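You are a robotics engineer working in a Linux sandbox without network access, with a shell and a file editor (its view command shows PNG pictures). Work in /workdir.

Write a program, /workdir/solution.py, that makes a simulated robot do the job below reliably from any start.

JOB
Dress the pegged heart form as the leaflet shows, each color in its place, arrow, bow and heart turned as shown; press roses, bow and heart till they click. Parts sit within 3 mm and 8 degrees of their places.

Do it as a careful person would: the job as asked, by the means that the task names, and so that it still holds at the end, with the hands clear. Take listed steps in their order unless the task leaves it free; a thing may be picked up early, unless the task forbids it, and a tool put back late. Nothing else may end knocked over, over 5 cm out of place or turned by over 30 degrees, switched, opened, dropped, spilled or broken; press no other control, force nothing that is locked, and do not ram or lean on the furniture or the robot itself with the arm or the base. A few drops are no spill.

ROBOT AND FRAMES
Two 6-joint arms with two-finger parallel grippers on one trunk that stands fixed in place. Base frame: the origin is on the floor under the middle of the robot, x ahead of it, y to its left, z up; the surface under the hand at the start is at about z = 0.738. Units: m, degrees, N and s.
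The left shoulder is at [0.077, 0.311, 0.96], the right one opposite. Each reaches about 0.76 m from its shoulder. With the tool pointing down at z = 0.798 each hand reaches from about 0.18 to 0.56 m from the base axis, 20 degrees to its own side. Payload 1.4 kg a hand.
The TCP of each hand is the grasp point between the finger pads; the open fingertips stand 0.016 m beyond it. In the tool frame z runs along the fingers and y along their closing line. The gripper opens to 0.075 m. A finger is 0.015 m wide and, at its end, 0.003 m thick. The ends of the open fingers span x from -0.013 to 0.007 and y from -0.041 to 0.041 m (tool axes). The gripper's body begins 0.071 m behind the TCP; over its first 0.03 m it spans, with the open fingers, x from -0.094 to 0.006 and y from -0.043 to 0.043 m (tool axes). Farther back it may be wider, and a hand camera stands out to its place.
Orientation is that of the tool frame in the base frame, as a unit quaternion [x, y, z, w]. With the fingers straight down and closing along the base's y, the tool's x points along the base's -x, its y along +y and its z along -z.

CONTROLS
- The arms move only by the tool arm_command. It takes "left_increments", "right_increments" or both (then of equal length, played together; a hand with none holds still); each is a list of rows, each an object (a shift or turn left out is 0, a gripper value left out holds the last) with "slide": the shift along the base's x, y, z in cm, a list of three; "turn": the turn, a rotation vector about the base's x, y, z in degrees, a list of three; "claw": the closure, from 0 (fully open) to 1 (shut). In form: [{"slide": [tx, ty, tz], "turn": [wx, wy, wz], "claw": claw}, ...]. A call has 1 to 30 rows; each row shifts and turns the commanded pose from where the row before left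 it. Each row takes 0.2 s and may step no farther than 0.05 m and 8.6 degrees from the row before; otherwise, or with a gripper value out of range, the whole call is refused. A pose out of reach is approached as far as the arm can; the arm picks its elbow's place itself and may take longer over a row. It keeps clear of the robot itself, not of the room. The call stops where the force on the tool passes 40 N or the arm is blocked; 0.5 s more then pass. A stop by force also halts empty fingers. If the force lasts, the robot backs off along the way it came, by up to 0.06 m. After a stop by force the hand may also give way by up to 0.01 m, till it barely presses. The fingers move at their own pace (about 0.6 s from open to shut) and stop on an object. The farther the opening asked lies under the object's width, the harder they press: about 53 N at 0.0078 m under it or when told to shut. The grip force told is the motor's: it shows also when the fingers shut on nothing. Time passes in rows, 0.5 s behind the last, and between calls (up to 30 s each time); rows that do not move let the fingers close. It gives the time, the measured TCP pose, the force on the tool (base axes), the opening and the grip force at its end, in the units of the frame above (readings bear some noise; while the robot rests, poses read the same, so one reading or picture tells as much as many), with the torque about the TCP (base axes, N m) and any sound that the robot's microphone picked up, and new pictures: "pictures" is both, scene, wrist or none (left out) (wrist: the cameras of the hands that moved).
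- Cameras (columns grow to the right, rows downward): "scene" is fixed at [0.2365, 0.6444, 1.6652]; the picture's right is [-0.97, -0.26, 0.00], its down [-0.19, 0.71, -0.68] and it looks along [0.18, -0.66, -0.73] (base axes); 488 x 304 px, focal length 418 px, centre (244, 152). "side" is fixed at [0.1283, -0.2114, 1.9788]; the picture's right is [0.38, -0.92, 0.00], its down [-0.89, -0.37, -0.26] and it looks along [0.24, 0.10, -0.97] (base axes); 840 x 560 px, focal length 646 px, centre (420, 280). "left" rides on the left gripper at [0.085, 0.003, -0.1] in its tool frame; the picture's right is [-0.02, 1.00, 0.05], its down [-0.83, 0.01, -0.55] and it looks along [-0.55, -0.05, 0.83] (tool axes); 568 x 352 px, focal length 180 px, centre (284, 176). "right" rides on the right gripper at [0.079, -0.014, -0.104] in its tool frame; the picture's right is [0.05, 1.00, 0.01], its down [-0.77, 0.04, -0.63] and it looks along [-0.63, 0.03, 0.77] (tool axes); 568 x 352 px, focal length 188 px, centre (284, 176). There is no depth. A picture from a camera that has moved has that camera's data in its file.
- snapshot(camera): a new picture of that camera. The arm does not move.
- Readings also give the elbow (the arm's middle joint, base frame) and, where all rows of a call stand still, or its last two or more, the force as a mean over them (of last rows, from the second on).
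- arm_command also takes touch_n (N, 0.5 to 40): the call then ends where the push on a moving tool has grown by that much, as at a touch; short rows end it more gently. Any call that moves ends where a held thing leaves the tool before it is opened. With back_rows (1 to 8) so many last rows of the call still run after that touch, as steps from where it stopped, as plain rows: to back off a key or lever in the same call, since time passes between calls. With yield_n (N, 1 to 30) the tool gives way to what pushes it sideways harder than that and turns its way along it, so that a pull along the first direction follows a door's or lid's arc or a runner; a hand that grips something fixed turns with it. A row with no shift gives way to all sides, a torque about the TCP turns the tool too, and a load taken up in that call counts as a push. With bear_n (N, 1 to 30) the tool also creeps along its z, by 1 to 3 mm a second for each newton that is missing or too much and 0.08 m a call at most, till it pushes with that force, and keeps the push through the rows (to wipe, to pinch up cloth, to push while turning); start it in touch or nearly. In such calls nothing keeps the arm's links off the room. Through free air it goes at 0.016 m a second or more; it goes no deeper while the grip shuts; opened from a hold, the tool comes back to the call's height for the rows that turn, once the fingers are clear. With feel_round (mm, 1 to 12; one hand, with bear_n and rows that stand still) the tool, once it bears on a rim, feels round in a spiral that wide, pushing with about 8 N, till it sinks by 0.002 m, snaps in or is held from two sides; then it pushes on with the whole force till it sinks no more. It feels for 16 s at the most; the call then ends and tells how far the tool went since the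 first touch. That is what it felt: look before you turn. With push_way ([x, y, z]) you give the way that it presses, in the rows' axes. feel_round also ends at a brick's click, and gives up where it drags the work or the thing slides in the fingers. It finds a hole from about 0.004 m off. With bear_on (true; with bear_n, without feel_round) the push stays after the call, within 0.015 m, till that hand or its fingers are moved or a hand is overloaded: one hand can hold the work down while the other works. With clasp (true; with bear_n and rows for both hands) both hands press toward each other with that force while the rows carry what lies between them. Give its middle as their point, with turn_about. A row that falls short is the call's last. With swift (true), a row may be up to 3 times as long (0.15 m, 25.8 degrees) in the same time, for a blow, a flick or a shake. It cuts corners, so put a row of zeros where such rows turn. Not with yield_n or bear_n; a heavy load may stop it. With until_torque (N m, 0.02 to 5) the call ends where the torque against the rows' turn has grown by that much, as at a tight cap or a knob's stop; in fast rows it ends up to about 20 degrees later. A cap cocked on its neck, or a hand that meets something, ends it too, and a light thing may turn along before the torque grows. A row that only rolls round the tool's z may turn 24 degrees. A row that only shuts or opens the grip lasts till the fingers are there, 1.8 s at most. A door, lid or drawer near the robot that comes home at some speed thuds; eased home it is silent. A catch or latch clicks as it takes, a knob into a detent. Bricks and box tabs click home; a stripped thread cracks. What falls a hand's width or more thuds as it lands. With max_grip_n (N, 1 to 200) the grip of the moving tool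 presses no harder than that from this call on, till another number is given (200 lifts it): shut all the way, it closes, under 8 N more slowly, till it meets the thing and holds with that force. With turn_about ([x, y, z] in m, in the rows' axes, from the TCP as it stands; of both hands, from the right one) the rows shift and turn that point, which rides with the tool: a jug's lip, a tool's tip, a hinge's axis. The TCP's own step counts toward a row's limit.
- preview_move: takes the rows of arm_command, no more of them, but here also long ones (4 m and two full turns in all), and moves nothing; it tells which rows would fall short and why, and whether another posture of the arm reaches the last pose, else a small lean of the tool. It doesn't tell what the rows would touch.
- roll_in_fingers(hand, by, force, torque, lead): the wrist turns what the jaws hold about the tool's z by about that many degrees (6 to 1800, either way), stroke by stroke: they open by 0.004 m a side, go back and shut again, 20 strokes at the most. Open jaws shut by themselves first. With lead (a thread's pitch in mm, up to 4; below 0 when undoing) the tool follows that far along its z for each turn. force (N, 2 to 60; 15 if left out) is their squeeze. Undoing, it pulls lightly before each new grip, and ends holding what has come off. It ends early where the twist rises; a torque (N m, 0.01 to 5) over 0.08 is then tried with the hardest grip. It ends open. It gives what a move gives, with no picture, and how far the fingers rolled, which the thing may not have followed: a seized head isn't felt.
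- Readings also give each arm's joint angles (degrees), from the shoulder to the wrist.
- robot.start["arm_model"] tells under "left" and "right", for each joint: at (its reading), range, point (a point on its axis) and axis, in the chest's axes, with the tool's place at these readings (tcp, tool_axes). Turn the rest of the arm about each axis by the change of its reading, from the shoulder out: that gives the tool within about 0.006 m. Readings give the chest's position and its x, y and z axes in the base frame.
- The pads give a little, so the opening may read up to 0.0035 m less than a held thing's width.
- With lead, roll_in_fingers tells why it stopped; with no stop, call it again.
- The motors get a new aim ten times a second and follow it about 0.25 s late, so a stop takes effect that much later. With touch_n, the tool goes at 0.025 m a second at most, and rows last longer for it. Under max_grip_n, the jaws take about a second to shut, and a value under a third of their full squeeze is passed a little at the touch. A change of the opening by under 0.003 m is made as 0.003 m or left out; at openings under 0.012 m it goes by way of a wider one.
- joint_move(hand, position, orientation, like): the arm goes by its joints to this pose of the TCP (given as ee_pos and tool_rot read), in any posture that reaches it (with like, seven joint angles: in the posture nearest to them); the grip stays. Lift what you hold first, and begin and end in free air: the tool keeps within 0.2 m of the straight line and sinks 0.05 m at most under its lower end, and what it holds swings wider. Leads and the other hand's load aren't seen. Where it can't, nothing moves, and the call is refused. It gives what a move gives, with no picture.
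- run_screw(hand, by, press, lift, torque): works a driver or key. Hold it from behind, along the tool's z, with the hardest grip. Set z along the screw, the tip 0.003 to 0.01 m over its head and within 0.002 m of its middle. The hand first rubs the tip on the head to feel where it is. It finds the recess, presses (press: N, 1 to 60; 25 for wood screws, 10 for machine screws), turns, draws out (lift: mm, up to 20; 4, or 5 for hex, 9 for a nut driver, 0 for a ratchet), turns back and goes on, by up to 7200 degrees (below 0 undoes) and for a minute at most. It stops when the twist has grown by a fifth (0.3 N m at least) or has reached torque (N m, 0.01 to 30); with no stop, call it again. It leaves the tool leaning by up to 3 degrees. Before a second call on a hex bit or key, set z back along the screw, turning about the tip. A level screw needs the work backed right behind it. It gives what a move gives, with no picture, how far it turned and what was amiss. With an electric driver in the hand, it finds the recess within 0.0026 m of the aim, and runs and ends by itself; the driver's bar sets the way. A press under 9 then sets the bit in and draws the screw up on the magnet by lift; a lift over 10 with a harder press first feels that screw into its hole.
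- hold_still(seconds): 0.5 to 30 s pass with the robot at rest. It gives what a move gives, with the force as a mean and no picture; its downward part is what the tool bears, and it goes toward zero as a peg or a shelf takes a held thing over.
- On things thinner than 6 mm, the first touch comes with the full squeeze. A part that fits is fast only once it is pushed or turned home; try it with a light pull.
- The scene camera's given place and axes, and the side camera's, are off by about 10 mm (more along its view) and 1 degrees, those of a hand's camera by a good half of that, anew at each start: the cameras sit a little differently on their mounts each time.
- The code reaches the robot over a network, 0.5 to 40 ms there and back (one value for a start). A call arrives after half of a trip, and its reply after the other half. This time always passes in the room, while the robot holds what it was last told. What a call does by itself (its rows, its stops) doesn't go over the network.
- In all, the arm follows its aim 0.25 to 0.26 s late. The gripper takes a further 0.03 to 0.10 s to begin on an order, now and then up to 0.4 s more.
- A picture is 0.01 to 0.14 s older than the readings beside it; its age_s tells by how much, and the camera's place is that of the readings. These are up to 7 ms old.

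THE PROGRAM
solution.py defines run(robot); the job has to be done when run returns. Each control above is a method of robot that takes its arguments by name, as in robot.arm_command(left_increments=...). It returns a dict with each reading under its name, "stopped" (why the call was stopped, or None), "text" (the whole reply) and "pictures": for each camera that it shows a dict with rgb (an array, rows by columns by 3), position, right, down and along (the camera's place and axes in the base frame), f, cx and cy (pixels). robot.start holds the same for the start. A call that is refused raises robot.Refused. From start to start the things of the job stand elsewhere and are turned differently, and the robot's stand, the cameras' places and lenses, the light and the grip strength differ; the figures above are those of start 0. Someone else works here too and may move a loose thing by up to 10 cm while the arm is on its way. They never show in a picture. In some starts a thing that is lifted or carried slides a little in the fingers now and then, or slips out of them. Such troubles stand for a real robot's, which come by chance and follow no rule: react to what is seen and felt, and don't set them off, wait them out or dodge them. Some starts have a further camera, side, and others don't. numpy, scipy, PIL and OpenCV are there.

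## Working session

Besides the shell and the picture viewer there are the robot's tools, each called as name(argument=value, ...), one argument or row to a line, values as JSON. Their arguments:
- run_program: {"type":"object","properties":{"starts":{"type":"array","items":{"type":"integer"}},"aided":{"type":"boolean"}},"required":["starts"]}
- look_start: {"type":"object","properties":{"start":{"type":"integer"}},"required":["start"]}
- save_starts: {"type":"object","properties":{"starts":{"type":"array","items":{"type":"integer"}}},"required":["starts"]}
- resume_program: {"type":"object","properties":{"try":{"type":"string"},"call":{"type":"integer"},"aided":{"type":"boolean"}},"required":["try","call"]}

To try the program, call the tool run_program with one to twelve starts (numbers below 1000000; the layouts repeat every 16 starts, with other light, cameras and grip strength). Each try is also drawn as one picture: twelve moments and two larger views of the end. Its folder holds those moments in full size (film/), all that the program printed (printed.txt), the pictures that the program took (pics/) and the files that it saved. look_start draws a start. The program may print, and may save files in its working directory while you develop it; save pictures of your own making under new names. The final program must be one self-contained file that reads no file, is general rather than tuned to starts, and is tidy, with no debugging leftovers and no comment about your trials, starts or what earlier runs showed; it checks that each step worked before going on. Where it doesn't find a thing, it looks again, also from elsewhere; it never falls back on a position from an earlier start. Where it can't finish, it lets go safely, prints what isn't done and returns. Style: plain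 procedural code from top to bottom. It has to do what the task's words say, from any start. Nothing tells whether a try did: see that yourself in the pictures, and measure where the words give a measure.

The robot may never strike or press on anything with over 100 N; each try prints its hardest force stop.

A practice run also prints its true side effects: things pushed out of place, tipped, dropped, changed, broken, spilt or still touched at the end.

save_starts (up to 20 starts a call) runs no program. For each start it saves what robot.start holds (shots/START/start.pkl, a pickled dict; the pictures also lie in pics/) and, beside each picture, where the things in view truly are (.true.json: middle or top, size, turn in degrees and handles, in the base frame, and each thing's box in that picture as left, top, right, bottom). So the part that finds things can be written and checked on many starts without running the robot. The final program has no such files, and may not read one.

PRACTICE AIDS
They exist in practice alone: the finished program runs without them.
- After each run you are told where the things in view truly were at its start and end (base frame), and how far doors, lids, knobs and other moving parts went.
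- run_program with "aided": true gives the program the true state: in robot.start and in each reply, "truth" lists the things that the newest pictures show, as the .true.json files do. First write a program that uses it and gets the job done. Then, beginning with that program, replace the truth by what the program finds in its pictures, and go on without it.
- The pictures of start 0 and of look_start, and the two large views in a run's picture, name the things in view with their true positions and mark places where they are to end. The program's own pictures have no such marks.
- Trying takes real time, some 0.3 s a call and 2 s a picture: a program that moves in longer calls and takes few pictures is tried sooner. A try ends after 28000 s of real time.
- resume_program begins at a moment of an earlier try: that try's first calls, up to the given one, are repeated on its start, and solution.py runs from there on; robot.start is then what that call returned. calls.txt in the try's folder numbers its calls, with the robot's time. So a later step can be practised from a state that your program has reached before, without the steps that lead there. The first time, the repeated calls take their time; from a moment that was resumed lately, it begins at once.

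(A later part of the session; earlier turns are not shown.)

```bash
cd /workdir && cat src/25_space.py src/30_vision.py
```

```text
# ---------------------------------------------------------------- keeping clear

def tool_turn(yaw, tilt=0.0, bank=0.0):
    """The hand pointing down and facing the yaw, with its fingers tilted ahead and banked sideways."""
    return spin(2, yaw) @ spin(0, bank) @ spin(1, -tilt) @ DOWN


def bearing(arm, point):
    return np.arctan2(point[1] - arm["base"][1], point[0] - arm["base"][0])


def block(pose, half_sizes, radius=0.0):
    """An obstacle: a box, widened by a radius along its x and y."""
    return np.r_[inv(pose)[:3].ravel(), half_sizes, radius]


def blocks_of(kind, pose, scale):
    blocks = []
    for a, b, radius, bottom, top in BULK[kind]:
        run, size = np.subtract(b, a), scale * MM
        middle = frame(np.r_[a + run / 2, (bottom + top) / 2] * size, spin(2, np.arctan2(run[1], run[0])))
        blocks.append(block(pose @ middle, np.array([norm(run), 0, top - bottom]) * size / 2, radius * size))
    return blocks


def gaps_to(blocks, balls):
    """For each block, its distance from the nearest ball (x, y, z, radius)."""
    blocks = np.asarray(blocks)
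    local = blocks[:, :12].reshape(-1, 3, 4) @ np.c_[balls[:, :3], np.ones(len(balls))].T
    x, y, z = (np.abs(local) - blocks[:, 12:15, None]).transpose(1, 0, 2)
    flat = np.hypot(x.clip(0), y.clip(0)) + np.maximum(x, y).clip(None, 0) - blocks[:, 15:]
    return (np.hypot(flat.clip(0), z.clip(0)) + np.maximum(flat, z).clip(None, 0) - balls[:, 3]).min(1)


def finger_balls():
    z = np.array([16, 8, 0, -8, -16, -26, -36, -46, -56, -70])
    thick, back = np.interp(-z, [-16, 6, 16, 51, 56], [3, 5, 7, 22, 24]), np.interp(-z, [-16, 31, 65], [-8, -45, -68])
    edge = np.interp(-z, [31, 72], [3, 24])
    corners = [(8 + 0 * z, 0 * z), (8 + 0 * z, thick), (back, 0 * z), (back, edge), (4 + back / 2, (thick + edge) / 2)]
    return np.vstack([np.c_[x, y, z, 0 * z] for x, y in corners]) * MM


FINGER = finger_balls()
PALM = np.array([[x, y, -91, 20] for x in (-14, -44, -74) for y in (-34, 0, 34)]
                + [[-44, 0, -130, 32], [-44, 0, -166, 45], [20, 0, -112, 12], [50, 0, -108, 12]]) * MM


def arm_balls(arm, joints, width):
    """The arm and its hand as balls."""
    pose = true_pose(arm, joints)
    finger = FINGER + [0, width / 2, 0, 0]
    hand = np.vstack([finger, finger * [1, -1, 1, 1], PALM, np.r_[arm["mount"][:3, 3], 20 * MM]])
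    _, shoulder, elbow, wrist = chain(arm, joints)[1][:4]
    limbs = np.vstack([np.linspace(shoulder, elbow, 5)[3:], np.linspace(elbow, wrist, 5)[1:]])
    return np.vstack([np.c_[carry(pose, hand[:, :3]), hand[:, 3]], np.c_[limbs, np.full(len(limbs), 50 * MM)]])


def part_balls(kind, pose, scale):
    """Points on a part's surface."""
    points = np.vstack([layers(circle(radius, centre, 8), bottom, top) for a, b, radius, bottom, top in BULK[kind]
                        for centre in np.linspace(a, b, 1 + int(norm(np.subtract(a, b)) / 20))])
    return np.c_[carry(pose, points * scale * MM), np.zeros(len(points))]


def other_arm(world, arm):
    return world["arms"]["left" if arm["name"] == "right" else "right"]


def obstacles(world, arm, apart_from=()):
    """All that an arm has to keep clear of."""
    other = other_arm(world, arm)
    chest = (arm["base"] + other["base"]) / 2
    blocks = [block(frame([0, 0, world["table"] - 0.5]), [2, 2, 0.5]),
              block(frame(chest - [0.06, 0, 0.13]), [PLATE_FRONT + 6 * MM, 0.441, 0.042]),
              block(frame(chest - [0.06, 0, 0]), [0, 0, 1], 0.04)] + world["furniture"]
    blocks += [block(frame(each["base"] - [0, 0, 0.03]), [0, 0, 0.08], 0.05) for each in (arm, other)]
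    if not any(thing is other for thing in apart_from):
        balls = arm_balls(other, other["joints"], other["width"])[2 * len(FINGER):]
        blocks += [block(frame(ball[:3]), [0, 0, ball[3]], ball[3]) for ball in balls]
        blocks.append(block(other["pose"] @ frame([-0.02, 0, -0.028]), [0.03, 0.055, 0.044]))
    if "scale" in world:
        blocks += blocks_of("form", world["form"], world["scale"])
    for part in world["parts"]:
        if part is not arm["load"] and not any(part is thing for thing in apart_from):
            blocks += blocks_of(part["kind"], part["pose"], world["scale"])
    return np.array(blocks)


def clearance(world, arm, blocks, joints, width):
    balls = arm_balls(arm, joints, width)
    if arm["load"]:
        balls = np.vstack([balls, part_balls(arm["load"]["kind"], true_pose(arm, joints) @ arm["grip"], world["scale"])])
    return gaps_to(blocks, balls).min()


def stance_path(arm, stances):
    """Joint readings, a row apart, along straight lines between stances."""
    path = []
    for a, b in zip(stances, stances[1:]):
        rows = max(np.hypot((b[0] - a[0]) * (max(a[1], b[1]) + 0.05), norm(b[1:3] - a[1:3])) / 0.04,
                   (abs(b[0] - a[0] + b[5] - a[5]) + norm(b[3:5] - a[3:5])) / (7.5 * DEG))
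        for share in np.linspace(0, 1, int(np.ceil(rows)) + 1)[1:]:
            stance = a + (b - a) * share
            stance[1] = min(stance[1], np.sqrt(max(0.5155 ** 2 - stance[2] ** 2, 0)))
            path.append(joints_of(stance))
    return path


def travel(world, arm, goal, width=None, rest=1, **options):
    """Takes the hand through free air to a pose: directly, or else up, across and down."""
    reset_aim(arm)
    blocks, span = obstacles(world, arm), max(arm["width"], width or 0)
    ends = [stance_of(arm, chain(arm, joints)[0]) for joints in (arm["joints"], readings_for(arm, goal))]
    heights = [pose[2, 3] - world["table"] for pose in (arm["pose"], goal)]
    best = None
    for height, reach in ((0, 1), (0.14, 1), (0.19, 1), (0.19, 0.3), (0.25, 0.25), (0.32, 0.22)):
        above = [end + np.eye(6)[2] * max(height - now, 0) for end, now in zip(ends, heights)]
        drawn_in = [np.r_[end[0], min(end[1], reach), end[2:]] for end in above]
        across = stance_path(arm, [above[0], drawn_in[0], drawn_in[1], above[1]])
        path = stance_path(arm, [ends[0], above[0]]) + across + stance_path(arm, [above[1], ends[1]])
        checks = [joints_of(above[0])] + across
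        checks += [(a + b) / 2 for a, b in zip(checks, checks[1:])]
        room = min(clearance(world, arm, blocks, joints, span) for joints in checks)
        if best is None or room > best[0] + 2 * MM:
            best = room, path
        if room > 0.022:
            break
    if best[0] < 0:
        raise RuntimeError("the arm's way is not free")
    path = [arm["joints"]] + best[1]
    if len(path) > 1:
        path.insert(-1, 0.3 * path[-2] + 0.7 * path[-1])
        path.insert(1, 0.6 * path[0] + 0.4 * path[1])
    follow(arm, path[1:] or path, rest, width=width, **options)


def park(world, arm):
    point = arm["base"] + [0.19, 0.2 * arm["side"], 0.03]
    if norm(arm["pose"][:3, 3] - point) > 0.04:
        travel(world, arm, frame(point, tool_turn(bearing(arm, point))), rest=0)


# ---------------------------------------------------------------- pictures

def project(view, points, camera=None):
    camera = view["camera"] if camera is None else camera
    local = (np.asarray(points) - camera[:3, 3]) @ camera[:3, :3]
    return local[..., :2] / np.maximum(local[..., 2:], 5 * MM) * view["f"] + view["centre"]


def rays(view, pixels):
    flat = (np.asarray(pixels, float) - view["centre"]) / view["f"]
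    return np.concatenate([flat, np.ones_like(flat[..., :1])], -1) @ view["camera"][:3, :3].T


def on_level(view, pixels, height):
    """Where the rays through these pixels meet a level plane."""
    eye, ways = view["camera"][:3, 3], rays(view, pixels)
    return eye + ways * (height - eye[2]) / np.minimum(ways[..., 2:], -1e-3)


def sample(image, pixels):
    """The image's values at these pixels; zero outside it."""
    pixels = np.asarray(pixels, np.float32)
    if not pixels.size:
        return np.zeros(pixels.shape[:-1] + image.shape[2:])
    values = cv2.remap(image, pixels.reshape(len(pixels), -1, 2), None, cv2.INTER_LINEAR)
    return values.reshape(pixels.shape[:-1] + image.shape[2:])


def cover(view, pieces, margin=0):
    """Mask of what convex pieces, given by their corners, hide in the picture."""
    mask = np.zeros(view["rgb"].shape[:2], np.uint8)
    for piece in pieces:
        if ((piece - view["camera"][:3, 3]) @ view["camera"][:3, 2]).max() > 0.02:
            corners = np.clip(project(view, piece), -2000, 2000)
            cv2.fillConvexPoly(mask, cv2.convexHull(np.int32(np.round(corners * 8))), 1, shift=3)
    return cv2.dilate(mask, np.ones((2 * margin + 1,) * 2, np.uint8)) > 0


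def gripper_pieces(arm):
    """The gripper as convex pieces in the tool frame."""
    half = arm["width"] / MM / 2
    tip = np.array([[8, 0, 14], [8, 2, 14], [-8, 0, 15], [-45, 0, -31], [8, 7, -15], [8, 0, -23]])
    root = np.array([[8, 7, -15], [8, 0, -15], [8, 25, -55], [8, 25, -72], [8, 0, -72], [-45, 0, -31],
                     [-68, 0, -65], [-68, 25, -72]])
    pieces = [(piece + [0, half, 0]) * [1, side, 1] for piece in (tip, root) for side in (1, -1)]
    pieces.append(box((7, -20), (-22 - half, 38 - half), (-65, -78)))
    pieces.append(np.vstack([box((-6, -80), (-52, 52), (-71, -113)), box((-14, -80), (-32, 32), (-170,))]))
    return [piece * [1, -arm["side"], 1] * MM for piece in pieces]


PLATE = [box((0, PLATE_FRONT), (y, y + 0.087), (-0.17, -0.09)) for y in np.arange(-5, 5) * 0.087]


def place_view(view, arm):
    """Sets the camera's pose, and the part of the picture that the gripper leaves free."""
    view["tool"] = true_pose(arm, view["joints"], view["slack"])
    view["camera"] = view["tool"] @ arm["mount"]
    free = ~cover(view, [carry(view["tool"], piece) for piece in view["gripper"]], 2)
    free &= ~cover(view, [piece + arm["chest"] for piece in PLATE], 4)
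    view["free"] = np.pad(free[2:-2, 2:-2], 2).astype(np.float32)


def look(arm):
    """The hand camera's picture at the present pose."""
    if arm["picture"] is None:
        stay(arm, picture=True)
    picture, arm["picture"] = arm["picture"], None
    view = dict(rgb=picture["rgb"], f=picture["f"], centre=np.array([picture["cx"], picture["cy"]]) - 0.5,
                hand=arm["name"], joints=arm["joints"], slack=arm["slack"], width=arm["width"],
                gripper=gripper_pieces(arm), balance=arm["balance"], maps={})
    place_view(view, arm)
    return view


BOARD_COLOUR = np.float32([110, 119, 129])
TINTS = {"green": (-0.6, 1, -0.4), "warm": (1, 0, -1), "red": (1, -0.5, -0.5), "teal": (-1, 0.6, 0.4)}


def tint(view, name):
    """Map of how strongly each pixel has a colour, whatever the brightness of the light."""
    if name not in view["maps"]:
        rgb = cv2.GaussianBlur(view["rgb"] * view["balance"], (0, 0), 0.6)
        grey = rgb.mean(2)
        if name == "dark":
            values = -np.log(grey + 40)
        elif name == "dark green":
            values = tint(view, "green") - 0.5 * grey / (cv2.GaussianBlur(grey, (0, 0), 8) + 10)
        elif name == "pale":
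            values = tint(view, "red") + 0.5 * grey / (cv2.GaussianBlur(grey, (0, 0), 12) + 10)
        else:
            values = rgb @ np.float32(TINTS[name]) / (cv2.GaussianBlur(grey, (0, 0), 4) + 10)
        view["maps"][name] = values.astype(np.float32)
    return view["maps"][name]


def ramp(values, start, end):
    return np.clip((values - start) / (end - start), 0, 1)


def material(view, name, pixels=None):
    """How surely these pixels, or all, show a material, by their colour beside the board's."""
    if "materials" not in view["maps"]:
        rgb = cv2.GaussianBlur(view["rgb"] * view["balance"] / BOARD_COLOUR, (0, 0), 0.6) + 0.05
        redness, blueness, light = np.log([rgb[..., 0] / rgb[..., 1], rgb[..., 2] / rgb[..., 1], rgb.mean(2)])
        hue, glare = redness + 0.6 * blueness, ramp((view["rgb"] + np.float32([0, 35, 35])).min(2), 245, 252)
        red, teal = ramp(redness, 0.6, 1.0), ramp(redness, -0.15, -0.35) * ramp(blueness - redness, -0.05, 0.1)
        warm = np.maximum(ramp(redness - 0.15 * blueness + 0.05 * light, 0.05, 0.1), glare)
        warm *= ramp(light, -1.1, -0.8) * ramp(hue, -0.15, -0.08) * (1 - red)
        pale = warm * np.maximum(ramp(hue, 0.11, 0.05), ramp(hue + 0.25 * light, 0.17, 0.25)).clip(0.4)
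        ground = ramp(abs(redness + 0.02), 0.1, 0.06) * ramp(abs(blueness + 0.07), 0.2, 0.13) * ramp(light, -0.7, -0.4)
        shares = {
            "red": red, "scarlet": red * ramp(light - 0.5 * redness, -1.45, -1.15), "teal": teal,
            "pale": pale, "pink": warm * ramp(hue, 0.06, 0.14), "white": pale * ramp(light, 0, 0.25),
            "socket": ramp(hue, -0.15, -0.25) * (1 - teal),
            "ground": ground * (1 - glare), "board": ground * ramp(blueness, -0.09, -0.04) * ramp(light, 0.4, 0.3)}
        view["maps"]["materials"] = {key: np.uint8(share * 255 + 0.5) for key, share in shares.items()}
    image = view["maps"]["materials"][name]
    return (image if pixels is None else sample(image, pixels)) / np.float32(255)


def find_edges(view, name, pixels, normals, reach):
    """Along each normal, the pixel where the map falls most steeply, and by how much it falls."""
    if not len(pixels):
        return pixels, np.zeros(0)
    offsets = np.arange(-reach - 1.5, reach + 1.6, 0.5)
    values = sample(tint(view, name), pixels[:, None] + offsets[:, None] * normals[:, None])
    falls, offsets = (values[:, :-4] + values[:, 1:-3] - values[:, 3:-1] - values[:, 4:]) / 2, offsets[2:-2]
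    peaks = (falls[:, 1:-1] >= falls[:, :-2]) & (falls[:, 1:-1] >= falls[:, 2:])
    best = np.argmax(peaks * falls[:, 1:-1] * (1 - 0.4 * (offsets[1:-1] / (reach + 0.5)) ** 2), 1)
    each = np.arange(len(best))
    before, at, after = falls[each, best], falls[each, best + 1], falls[each, best + 2]
    offset = offsets[best + 1] + np.clip(0.25 * (after - before) / np.maximum(2 * at - before - after, 1e-9), -0.5, 0.5)
    return pixels + offset[:, None] * normals, at * peaks[each, best]


def picture_normals(view, points, tangents):
    """Pixels of edge points, and there the direction to the right of the edge."""
    pixels = project(view, points)
    along = unit(project(view, points + 0.1 * MM * unit(tangents)) - pixels)
    return pixels, np.c_[-along[:, 1], along[:, 0]]


def robust_step(misses, x, spread, noise):
    """Improves x so that the misses (pixels) vanish, disregarding outliers; x is held to zero by its spread.

    Gives x and the information matrix of the misses."""
    value, slope = jacobian(misses, x)
    slope, scaled, step = slope * spread, x / spread, np.zeros(len(x))
    for width in (4 * noise, 2 * noise, noise, noise):
        weights = 1 / (width ** 2 + (value + slope @ step) ** 2)
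        information = slope.T @ (weights[:, None] * slope)
        step = -np.linalg.solve(information + np.eye(len(x)), slope.T @ (weights * value) + scaled)
    return x + step * spread, information / np.outer(spread, spread)


def silhouette(view, pieces, pose, spacing=2.0):
    """Points on the visible outline of convex pieces: for each piece its map's name, the points, their normals."""
    hulls = []
    for name, corners in pieces:
        placed = carry(pose, corners)
        depth = (placed - view["camera"][:3, 3]) @ view["camera"][:3, 2]
        if depth.min() > 0.02:
            pixels = project(view, placed)
            order = cv2.convexHull(pixels.astype(np.float32), returnPoints=False)[:, 0]
            sides = np.roll(pixels[order], -1, 0) - pixels[order]
            hulls.append(dict(name=name, corners=corners[order], pixels=pixels[order], lengths=norm(sides, axis=1),
                              normals=unit(np.c_[sides[:, 1], -sides[:, 0]]),
                              distance=norm(placed.mean(0) - view["camera"][:3, 3])))
    outlines = []
    for hull in hulls:
        ends = np.cumsum(hull["lengths"])
        along = np.arange(spacing / 2, ends[-1], max(spacing, ends[-1] / 150))
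        side = np.searchsorted(ends, along)
        share = ((ends[side] - along) / hull["lengths"][side])[:, None]
        points = share * hull["corners"][side] + (1 - share) * np.roll(hull["corners"], -1, 0)[side]
        normals = hull["normals"][side]
        outside = project(view, carry(pose, points)) + 1.5 * normals
        seen = np.ones(len(points), bool)
        for other in hulls:
            if other is not hull and (other["name"] == hull["name"] or other["distance"] < hull["distance"]):
                seen &= (outside @ other["normals"].T - (other["pixels"] * other["normals"]).sum(1)).max(1) > 0
        outlines.append((hull["name"], points[seen], normals[seen]))
    return outlines


def fit_edges(views, edges, pose, pivot, spread, reaches):
    """Lays a thing's edges on pictures, by shifting and turning it in the frame of the pivot.

    edges(view, pose) gives each kind of edge: its map's name, its points, and their normals in the picture, which are
    the shorter the less they count. Gives the pose, its information matrix, how many points fit, and of how many."""
    change, lever = np.zeros(6), inv(pivot) @ pose
    for reach in reaches:
        placed, matches, tried = pivot @ twist(change) @ lever, [], 0
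        for view in views:
            for name, points, normals in edges(view, placed):
                pixels, across = project(view, carry(placed, points)), unit(normals)
                seen = sample(view["free"], pixels[:, None] + across[:, None] * [[-1], [1]]).min(1) > 0.9
                found, fall = find_edges(view, name, pixels[seen], across[seen], reach)
                matches.append((view, *np.hsplit(np.c_[points[seen], found, normals[seen]][fall > 0.06], [3, 5])))
                tried += seen.sum()
        if tried < 8:
            return pose, np.zeros((6, 6)), 0, 8

        def misses(x):
            moved = pivot @ twist(x) @ lever
            return np.concatenate([((project(view, carry(moved, points)) - found) * normals).sum(1)
                                   for view, points, found, normals in matches])
        change, information = robust_step(misses, change, spread, max(0.4, reach / 5))
    return pivot @ twist(change) @ lever, information, (np.abs(misses(change)) < 0.75).sum(), tried
```

```bash
cd /workdir && cat src/45_survey.py src/50_parts.py src/55_find.py
```

```text
def viewpoint(arm, target, distance, rotation, ahead=22 * DEG):
    """The tool pose at which the camera sees a point, that far ahead of the tool's own direction."""
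    way = np.array([-np.sin(ahead), 0, np.cos(ahead)])
    return frame(target - rotation @ (arm["mount"][:3, 3] + distance * way), rotation)


def usable(world, arm, blocks, pose, margin):
    joints = readings_for(arm, pose)
    return joint_room(joints) > 3 * DEG and clearance(world, arm, blocks, joints, OPENING) > margin


def look_round(world, arm, aside=0):
    """Pictures of the table from high up, two of them with the fingers shut."""
    park(world, other_arm(world, arm))
    near = [(0.27, swing, 5) for swing in (50, 20, -10, -35, -60)]
    far = [(0.37, swing, 12) for swing in (-50, -30, -10, 10, 35)]
    views = []
    for index, (reach, swing, tilt) in enumerate(near + far):
        swing = (swing + aside) * DEG * arm["side"]
        pose = frame(arm["base"] + [reach * np.cos(swing), reach * np.sin(swing), 0.04], tool_turn(swing, tilt * DEG))
        travel(world, arm, pose, 0 if index in (1, 3) else OPENING, rest=3, picture=True)
        views.append(look(arm))
    return views


def take_pictures(world, arm, poses):
    views = []
    park(world, other_arm(world, arm))
    while poses:
        nearest = np.argmin([np.abs(readings_for(arm, pose) - arm["joints"]).max() for pose in poses])
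        travel(world, arm, poses.pop(nearest), OPENING, rest=3, picture=True)
        views.append(look(arm))
    return views


def nearest_arm(world, point):
    """The arm that can best look at a point."""
    return min(world["arms"].values(), key=lambda arm: abs(norm((point - arm["base"])[:2]) - 0.35))


def study(world, arm, point, scatter, count):
    """Pictures of a spot from several sides."""
    chance, blocks, poses = world["chance"], obstacles(world, arm, [other_arm(world, arm)]), []
    for _ in range(3000):
        target = point + np.r_[chance.uniform(-scatter, scatter, 2), 0]
        turn = tool_turn(*(chance.uniform([-70, -20, -22], [70, 35, 22]) * DEG + [bearing(arm, target), 0, 0]))
        pose = viewpoint(arm, target, chance.uniform(0.22, 0.45), turn)
        unknown = "leaflet" not in world and carry(inv(world["form"]), pose[:3, 3])[1] > 0.06
        if pose[2, 3] > world["form"][2, 3] + 0.09 and not unknown and usable(world, arm, blocks, pose, 0.03):
            poses.append(pose)
        if len(poses) == 2 * count:
            break
    return take_pictures(world, arm, sorted(poses, key=lambda pose: norm(pose[:3, 3] - point))[:count])


def survey(world):
    """Pictures of the board and its surroundings, each time from somewhere else."""
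    views = []
    for arm in world["arms"].values():
        blocks, poses = obstacles(world, arm, [other_arm(world, arm)]), []
        for reach, tilt, shown in ((0.2, -6, 0.22), (0.29, 3, 0.35), (0.39, 12, 0.5)):
            for swing in (np.arange(-80, 60, 26) + world["chance"].uniform(0, 26)) * DEG:
                ahead = spin(2, swing)[:, 0]
                pose = frame(arm["base"] + reach * ahead, tool_turn(swing, tilt * DEG))
                near = depth_in(world["board outline"], arm["base"] + shown * ahead) > -0.13
                if near and usable(world, arm, blocks, pose, 0.03):
                    poses.append(pose)
        views += take_pictures(world, arm, poses)
    return views


def balance_colours(world, arm, views):
    """Sets a camera's colour balance by the board inside the form."""
    views = [view for view in views if view["hand"] == arm["name"]]
    spots = carry(world["form"], layers(circle(15, (0, 10)), -FORM_HEIGHT) * MM)[:, None]
    colours = np.vstack([sample(view["rgb"], project(view, spots))[sample(view["free"], project(view, spots)) > 0.9]
                         for view in views])
    arm["balance"] = BOARD_COLOUR / np.float32(np.percentile(colours, range(25, 76), 0).mean(0))
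    for view in views:
        view.update(balance=arm["balance"], maps={})


def get_bearings(world):
    """Finds the form and measures both arms and their cameras against it. Gives all the pictures."""
    arms, views = list(world["arms"].values()), []
    for arm in arms:
        seen = look_round(world, arm)
        measure_mount(arm, seen)
        for view in seen:
            place_view(view, arm)
        views += seen
    if not sum(sight_form(view, world) for view in views):
        views += [view for arm in arms for view in look_round(world, arm, 12)]
        if not sum(sight_form(view, world) for view in views):
            raise RuntimeError("the form is not in sight")
    for arm in reversed(arms):
        calibrate(world, views)
        seen = study(world, arm, world["form"][:3, 3], 0.06, 11)
        for view in seen:
            sight_form(view, world)
        views += seen
    world["misfit"] = calibrate(world, views)
    world["table"] = world["board"] - BOARD_THICKNESS
    for arm in arms:
        balance_colours(world, arm, views)
    return views

# ---------------------------------------------------------------- finding the parts

FLAT = np.array([8 * MM, 8 * MM, 0.3 * MM, 0.1 * DEG, 0.1 * DEG, 10 * DEG])
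LYING = {"rose": FLAT, "heart": FLAT, "bow": FLAT, "arrow": FLAT + [0, 0, 0.5 * MM, 0, 0.3 * DEG, 0]}
LEVERS = {"rose": 0.0, "heart": 0.02, "bow": 0.02, "arrow": 0.116}    # how far out a part's heading matters


def pieces_of(world, kind):
    return [(name, corners * world["scale"] * MM) for name, corners in SHAPES[kind]]


def middle_of(world, name, pose):
    return carry(pose, np.vstack([corners for _, corners in pieces_of(world, name.split()[-1])]).mean(0))


def in_hand(view):
    """The view as seen from the tool frame."""
    return dict(view, camera=inv(view["tool"]) @ view["camera"])


def outline_of(view, pieces, pose, kind):
    """A part's outline; that of a bloom counts for little, as its petals are uneven."""
    return [(name, points, normals * (0.15 if (kind, name) == ("rose", "pale") else 1))
            for name, points, normals in silhouette(view, pieces, pose)]


def fit_part(world, kind, pose, views, spread, reaches, pivot=None):
    """Lays a part's outline on pictures. Gives its pose, and the share of the outline that fits."""
    pieces = pieces_of(world, kind)
    pose, _, fitting, tried = fit_edges(views, lambda view, placed: outline_of(view, pieces, placed, kind), pose,
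                                        pose if pivot is None else pivot, spread, reaches)
    return pose, fitting / tried


def overlay(world, view, name, pose, reach):
    """Slides a part's colours over a picture. Gives the best shift (pixels), the area that agrees there less that
    which doesn't, the area in view, and the whole area."""
    eye = view["camera"][:3, 3]
    pieces = [({"dark green": 2, "dark": 3}.get(edge, 1), carry(pose, corners))
              for edge, corners in pieces_of(world, name.split()[-1])]
    pixels = np.clip(project(view, np.vstack([corners for _, corners in pieces])), -100, 800)
    low, size = np.floor(pixels.min(0)), np.int32(np.ptp(pixels, axis=0)) + 2
    labels = np.zeros(size[::-1], np.uint8)
    for label, corners in sorted(pieces, key=lambda piece: (piece[0] == 3, -norm(piece[1].mean(0) - eye))):
        hull = cv2.convexHull(np.int32(np.round(np.clip(project(view, corners) - low, -2000, 2000) * 8)))
        cv2.fillConvexPoly(labels, hull, label, shift=3)
    way = middle_of(world, name, pose) - eye
    reach = int(np.ceil(reach * view["f"] / norm(way)))
    window = np.dstack(np.meshgrid(*(np.arange(-reach, length + reach) for length in size))) + low
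    free = sample(view["free"], window)
    colour, socket, ground = (material(view, shown, window) for shown in (MATERIALS[name], "socket", "ground"))
    gains = sum(cv2.matchTemplate(agreement * free, np.float32(labels == label), cv2.TM_CCORR)
                for label, agreement in ((1, 2 * colour - 1 - socket), (2, 3 * socket - ground), (3, 6 - 16 * colour)))
    areas = np.array([gains.max(), free[reach:-reach, reach:-reach][labels > 0].sum(), (labels > 0).sum()])
    shift = np.argwhere(gains >= areas[0] - 0.02 * areas[1]).mean(0)[::-1] - reach
    return shift, *(areas * (way @ view["camera"][:3, 2]) ** 3 / norm(way) / view["f"] ** 2)


def fit_colours(world, name, pose, views, reach, ways=np.diag([0.05, 0.05, 0])):
    """Shifts a part along three ways, each as long as it is likely, till its colours lie on the pictures.

    Gives its pose, how well they agree (from -1 to 1), and the mean area by which they do."""
    middle, matches = middle_of(world, name, pose), []
    for view in views:
        shift, gain, seen, whole = overlay(world, view, name, pose, reach)
        if seen > 0.2 * whole > 0:
            matches.append((view, project(view, middle) + shift, gain, seen))
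    if not matches:
        return pose, -1.0, 0.0

    def misses(x):
        return np.concatenate([(project(view, middle + x @ ways) - pixel) * max(gain / seen, 0.1)
                               for view, pixel, gain, seen in matches])
    change = robust_step(misses, np.zeros(3), np.ones(3), 1.0)[0]
    gain, seen = np.mean([match[2:] for match in matches], 0)
    return frame(pose[:3, 3] + change @ ways, pose[:3, :3]), gain / seen, gain


def hidden_by(world, view, parts, margin=2):
    """The view with these parts masked out."""
    pieces = [carry(part["pose"], corners) for part in parts for _, corners in pieces_of(world, part["kind"])]
    return dict(view, free=view["free"] * ~cover(view, pieces, margin))


def ends_of(world, part, pose):
    return carry(pose, np.array([[-1, 0, 0], [1, 0, 0]]) * LEVERS[part["kind"]] * world["scale"])


def unhidden(world, view, part):
    """The view without the parts that stand in front of this one, or that look like it."""
    def distance(each):
        return norm(each["pose"][:2, 3] - view["camera"][:2, 3])
    return hidden_by(world, view, [each for each in world["parts"] if each is not part and each["kind"] != "arrow" and (
        distance(each) < distance(part) or MATERIALS[each["name"]] == MATERIALS[part["name"]])], 1)


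def fit_work(world, view, pose, pivot):
    """Lays the form, with its bare pegs and the parts that are on it, on a picture."""
    mounted, size = [part for part in world["parts"] if "place" in part], world["scale"] * MM
    pieces = [("dark green", layers(circle(PEG_RADIUS - 0.1, peg, 10), 0, 8.2) * size) for peg in PEGS]
    pieces += [("bloom" if (part["kind"], name) == ("rose", "pale") else name, carry(part["place"], corners))
               for part in mounted for name, corners in pieces_of(world, part["kind"])]

    def edges(view, placed):
        free = np.float32(~cover(view, [carry(placed, corners) for _, corners in pieces], 3))
        outlines = [outline for outline in silhouette(view, pieces, placed, 3.0) if outline[0] != "bloom"]
        for name, points, normals in form_outline(view, placed, world["scale"]):
            seen = sample(free, project(view, carry(placed, points))[:, None])[:, 0] > 0.9
            outlines.append((name, points[seen], normals[seen]))
        return outlines
    view = hidden_by(world, view, [part for part in world["parts"] if "place" not in part], 4)
    pose, _, fitting, tried = fit_edges([view], edges, pose, pivot, np.repeat([4 * MM, 0.7 * DEG], 3), (7, 4, 2, 1.5))
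    return pose, fitting / max(tried, 50)



# ---------------------------------------------------------------- searching the table

CELL, CORNER, CELLS = 2.5 * MM, np.array([-0.05, -1.05]), (420, 760)


def top_view(views, names, height):
    """Maps of materials on a level plane, blended from all pictures; steep and near ones count most."""
    sums = np.zeros((len(names) + 1, *CELLS[::-1]), np.float32)
    for view in views:
        size = view["free"].shape[::-1]
        lens = np.array([[view["f"], 0, view["centre"][0]], [0, view["f"], view["centre"][1]], [0, 0, 1]])
        warp = lens @ inv(view["camera"])[:3] @ [[CELL, 0, CORNER[0]], [0, CELL, CORNER[1]], [0, 0, height], [0, 0, 1]]
        steep = -unit(rays(view, np.dstack(np.meshgrid(*np.linspace(0, size, 30).T))))[..., 2]
        weight = view["free"] * cv2.resize(np.float32((steep - 0.3).clip(0) ** 2 / (view["camera"][2, 3] - height)), size)
        sums += [cv2.warpPerspective(image, warp, CELLS, flags=cv2.INTER_LINEAR | cv2.WARP_INVERSE_MAP)
                 for image in [weight] + [weight * material(view, name) for name in names]]
    return sums[1:] / (sums[0] + 0.01)


def footprint(outlines, corner=CORNER, cells=CELLS, margin=0.0):
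    """Mask of convex outlines, seen from above."""
    mask = np.ones(cells[::-1], np.uint8)
    for outline in outlines:
        cv2.fillConvexPoly(mask, cv2.convexHull(np.int32(np.round((outline[:, :2] - corner) / CELL * 8))), 0, shift=3)
    return cv2.distanceTransform(mask, cv2.DIST_L2, 3) <= margin / CELL


def match_outline(image, outlines, yaws, gap, rim):
    """For each cell, how much more the image shows inside a shape than in a rim round it, and at which yaw."""
    half = int((norm(np.vstack(outlines)[:, :2], axis=1).max() + gap + rim) / CELL) + 1
    scores, turns = np.full(image.shape, -1.0, np.float32), np.zeros(image.shape)
    for yaw in yaws:
        inside, near, far = (footprint([outline @ spin(2, yaw).T for outline in outlines], -half * CELL,
                                       (2 * half + 1,) * 2, margin) for margin in (0, gap, gap + rim))
        score = cv2.filter2D(image, -1, np.float32(inside / inside.sum() - (far ^ near) / (far ^ near).sum()))
        turns[score > scores] = yaw
        scores = np.maximum(score, scores)
    return scores, turns


def peaks(scores, turns, count, apart):
    """The best matches that lie apart from each other: score and pose on the floor."""
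    for _ in range(count):
        _, score, _, cell = cv2.minMaxLoc(scores)
        yield score, frame([*(CORNER + np.array(cell) * CELL), 0], spin(2, turns[cell[::-1]]))
        cv2.circle(scores, cell, int(apart / CELL), -1, -1)


def form_footprint(world, margin):
    return footprint([carry(world["form"], layers(band_line(HALF_BAND)[0], 0) * world["scale"] * MM)], margin=margin)


def region_round_form(world, image):
    """The convex outline of the area that a map shows round the form."""
    area, form = cv2.morphologyEx(np.uint8(image > 0.5), cv2.MORPH_OPEN, np.ones((5, 5))), form_footprint(world, 0)
    labels = cv2.connectedComponents(cv2.dilate(area | form, np.ones((15, 15))))[1]
    cells = np.argwhere(area * (labels == labels[form][0]))[:, ::-1]
    return cv2.convexHull(np.float32(cells * CELL + CORNER))[:, 0]


def map_room(world, views):
    """Finds the outlines of board and table, and the leaflet, which leans back behind the form."""
    board, ground = top_view(views, ["board"], world["board"])[0], top_view(views, ["ground"], world["table"])[0]
    world["board outline"] = cv2.boxPoints(cv2.minAreaRect(region_round_form(world, board)))
    world["table outline"] = region_round_form(world, ground)
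    foot, yaws = box((-LEAFLET_WIDTH / 2, LEAFLET_WIDTH / 2), (0, 0.03), (0,)), np.arange(-40, 41, 2) * DEG
    scores, turns = match_outline(np.where(form_footprint(world, 0.015), 0, 1 - ground), [foot],
                                  heading(world["form"]) + yaws, 0, 0.02)
    scores *= footprint([carry(world["form"], box((-0.3, 0.3), (0.1, 0.4), (0,)))])
    world["leaflet"] = raised(next(peaks(scores, turns, 1, 0))[1], world["table"])
    middle = world["leaflet"] @ frame([0, 0, 0], spin(0, -LEAFLET_LEAN)) @ frame([0, 0.1, LEAFLET_HEIGHT / 2])
    world["furniture"] = [block(middle, [LEAFLET_WIDTH / 2 + 0.015, 0.1, LEAFLET_HEIGHT / 2])]


def ground_height(world, point):
    if gaps_to(blocks_of("form", world["form"], world["scale"]), np.r_[point[:2], world["board"] + MM, 0][None]).min() < 0:
        return world["form"][2, 3]
    return world["board" if depth_in(world["board outline"], point) > 0 else "table"]


def resting(world, kind, point, rotation):
    """The pose of a part that touches the ground, with its middle, or a rose with its bloom, over a point."""
    if kind == "arrow":
        return arrow_at_rest(world, frame(point, spin(2, heading(rotation))))
    lowest = min((corners @ rotation[2]).min() for _, corners in pieces_of(world, kind))
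    foot = point - rotation[:, 2] * MIDDLES[kind] * world["scale"] * MM
    return frame([*foot[:2], ground_height(world, point) - lowest], rotation)


def arrow_at_rest(world, pose):
    """Sinks the arrow till its middle is lowest; across the board's edge it comes to lie aslant."""
    outline = np.vstack([corners for _, corners in pieces_of(world, "arrow")[:-2]]) * [1, 1, 0]
    heights = [ground_height(world, point) for point in carry(pose, outline)]
    slope_x, slope_y, height = linprog(UP, -(outline + UP), np.negative(heights), bounds=(None, None)).x
    return frame([*pose[:2, 3], height], pose[:3, :3] @ rotation_of([slope_y, -slope_x, 0]))


def best_views(views, point, count):
    """The nearest pictures that show a point freely."""
    def distance(view):
        return norm(view["camera"][:3, 3] - point)
    around = layers(circle(0.02, count=6), 0) + point
    views = sorted((view for view in views if sample(view["free"], project(view, around)[:, None]).mean() > 0.8), key=distance)
    return [view for view in views[:count] if distance(view) < distance(views[0]) + 0.22]


def settle_rose(world, name, point, views):
    """Tells from pictures how the rose near a point lies: upright, on its bloom, or on its side."""
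    def tried(point, yaw, tilt, reach):
        pose = resting(world, "rose", point, spin(2, yaw * DEG) @ spin(1, tilt * DEG))
        pose, _, gain = fit_colours(world, name, pose, views, reach)
        score = gain / (0.8 * BLOOM_WIDTH * size) ** 2 - ROSE_TILTS[tilt]
        return dict(score=score, yaw=yaw, tilt=tilt, pose=pose, point=carry(pose, UP * BLOOM_HEIGHT * size))

    def best(ways):
        return max(ways, key=lambda way: way["score"])
    size = world["scale"] * MM
    rough = [best(tried(point, yaw, tilt, 0.015) for yaw in (range(0, 360, 45) if tilt % 180 else [0]))
             for tilt in ROSE_TILTS]
    fine = [best(tried(way["point"], way["yaw"] + turn, way["tilt"], 0.003)
                 for turn in (range(-24, 25, 8) if way["tilt"] % 180 else [0]))
            for way in rough if way["score"] > best(rough)["score"] - 0.15]
    note("rose", [(w["tilt"], round(w["score"], 2)) for w in rough + fine])  #D
    return best(fine)["pose"]


def candidates(world, views, name):
    """Poses at which the pictures show a loose part that looks like this one, the surest first."""
    kind, size = name.split()[-1], world["scale"] * MM
    views = [hidden_by(world, view, world["parts"], 1) for view in views]
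    if kind == "rose":
        images = [top_view(views, [MATERIALS[name], "socket"], world["board"] + height * size) for height in (6, 22)]
        images = [np.maximum(bloom, socket * ramp(cv2.blur(bloom, (15, 15)), 0.15, 0.35)) for bloom, socket in images]
        scores, turns = np.max([match_outline(image, [layers(circle(18), 0) * size], [0], 0.008, 0.01)
                                for image in images], 0)
    else:
        shown, step = {"arrow": ("white", 2), "bow": ("teal", 10), "heart": ("scarlet", 10)}[kind]
        scores, turns = match_outline(top_view(views, [shown], world["board"] + 9 * size)[0],
                                      [corners for _, corners in pieces_of(world, kind)],
                                      np.arange(0, 180 if kind == "arrow" else 360, step) * DEG, 0.003, 0.01)
    taken = [carry(part["pose"], corners) for part in world["parts"] for _, corners in pieces_of(world, part["kind"])]
    taken.append(carry(world["leaflet"], box((-LEAFLET_WIDTH / 2, LEAFLET_WIDTH / 2), (0.005, 0.5), (0,))))
    scores *= (footprint([world["table outline"]], margin=0.01) & footprint([world["board outline"]], margin=0.3)
               & ~footprint(taken, margin=0.005))
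    found = [dict(kind=kind, pose=resting(world, kind, pose[:3, 3], pose[:3, :3]))
             for score, pose in peaks(scores, turns, 12 if kind == "rose" else 3, 0.034) if score > 0.25]
    for guess in found:
        pose = guess["pose"]
        seen = best_views(views, middle_of(world, name, pose), 6)
        if kind == "rose":
            seen = [hidden_by(world, view, [other for other in found if other is not guess], 0) for view in seen]
            pose = settle_rose(world, name, pose[:3, 3], seen)
        else:
            pose, _ = max((fit_part(world, kind, pose @ frame([0, 0, 0], spin(2, turn * DEG)), seen, LYING[kind],
                                    (6, 4, 2, 1.5)) for turn in range(0, 360, 180 if kind == "arrow" else 30)),
                          key=lambda fit: fit[1])
            pose = resting(world, kind, pose[:3, 3], spin(2, heading(pose)))
        agreement = fit_colours(world, name, pose, seen, 0.003)[1]
        note("found", name, pose[:3, 3] * 100, round(heading(pose) / DEG), round(lean(pose) / DEG), agreement)  #D
        if agreement > 0.1:
            yield pose


def pinkness(world, views, pose):
    """The share of a pale bloom that is pink."""
    bloom = carry(pose, pieces_of(world, "rose")[1][1])
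    masks = [(view, cover(view, [bloom]) * view["free"]) for view in best_views(views, bloom.mean(0), 5)]
    return np.median([(material(view, "pink") * mask).sum() / (1 + (material(view, "pale") * mask).sum())
                      for view, mask in masks])


def loose_parts(world):
    return [part for part in world["parts"] if "place" not in part]


def forget(world, parts):
    world["parts"] = [part for part in world["parts"] if not any(part is each for each in parts)]


def lacking(world, name):
    return sum(step[0] == name for step in STEPS) - sum(part["name"] == name for part in world["parts"])


def find_parts(world, views):
    """Finds the parts whose whereabouts are not known."""
    for names in (["arrow"], ["bow"], ["heart"], ["red rose"], ["cream rose", "pink rose"]):
        poses = candidates(world, views, names[0])
        while any(lacking(world, name) for name in names) and (pose := next(poses, None)) is not None:
            name = names[int(len(names) > 1 and pinkness(world, views, pose) > 0.3)]
            len(names) > 1 and note("pinkness", pinkness(world, views, pose))  #D
            if lacking(world, name):
                world["parts"].append(dict(name=name, kind=name.split()[-1], pose=pose))


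def look_again(world, parts):
    """Searches for these parts anew, from close by where the first of them was."""
    point = middle_of(world, parts[0]["name"], parts[0]["pose"])
    views = study(world, nearest_arm(world, point), point, 0.02, 4)
    forget(world, parts)
    known = len(world["parts"])
    find_parts(world, views)
    for part in world["parts"][known:]:
        part["seen close"] = norm(part["pose"][:3, 3] - point) < 0.06


def find_form_again(world, views):
    """Corrects the form's pose, in case that it was moved."""
    size = world["scale"] * MM
    leaves = [layers(circle(1) * [14, 7] @ spin(2, slant * DEG)[:2, :2].T + [x, y], 0) * size for x, y, slant in LEAVES]
    scores, turns = match_outline(top_view(views, ["socket"], world["form"][2, 3])[0], leaves,
                                  heading(world["form"]) + np.arange(-45, 46, 1.5) * DEG, 0.003, 0.006)
    scores *= footprint([world["form"][None, :3, 3]], margin=0.15)
    score, pose = next(peaks(scores, turns, 1, 0))
    change = between(world["form"], raised(pose, world["form"][2, 3]))
    note("form again", score, show(change))  #D
    if score > 0.15 and (norm(change[:3]) > 5 * MM or abs(change[5]) > 2 * DEG):
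        move_form(world, nudged(world["form"], change))


def move_form(world, pose):
    world["form"] = pose
    for part in world["parts"]:
        if "place" in part:
            part["pose"] = pose @ part["place"]


def is_astray(world, views, part):
    """Whether the pictures show that a mounted part is not in its place, or the arrow not on both its pegs."""
    views, misses = best_views(views, middle_of(world, part["name"], part["pose"]), 4), []
    for view in views if part["kind"] == "arrow" else ():
        others = dict(world, parts=[each if each is not part else dict(kind="arrow", pose=part["pose"]) for each in world["parts"]])
        goal = fit_work(others, view, world["form"], part["pose"])[0] @ part["place"]
        pose = fit_part(world, "arrow", goal, [unhidden(world, view, part)], FLAT, (7, 4, 2, 1.5))[0]
        misses.append(norm(ends_of(world, part, pose) - ends_of(world, part, goal), axis=1).max())
    agreement = fit_colours(world, part["name"], part["pose"], views, 0.006)[1]
    note("mounted", part["name"], len(views), np.array(misses) / MM, agreement)  #D
    return bool(views) and (agreement < -0.1 or np.median(misses or [0]) > 4 * MM)


def take_stock(world):
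    """Looks over the whole table and finds the form and all loose parts anew."""
    views = survey(world)
    find_form_again(world, views)
    forget(world, loose_parts(world))
    forget(world, [part for part in world["parts"] if is_astray(world, views, part)])
    find_parts(world, views)
```

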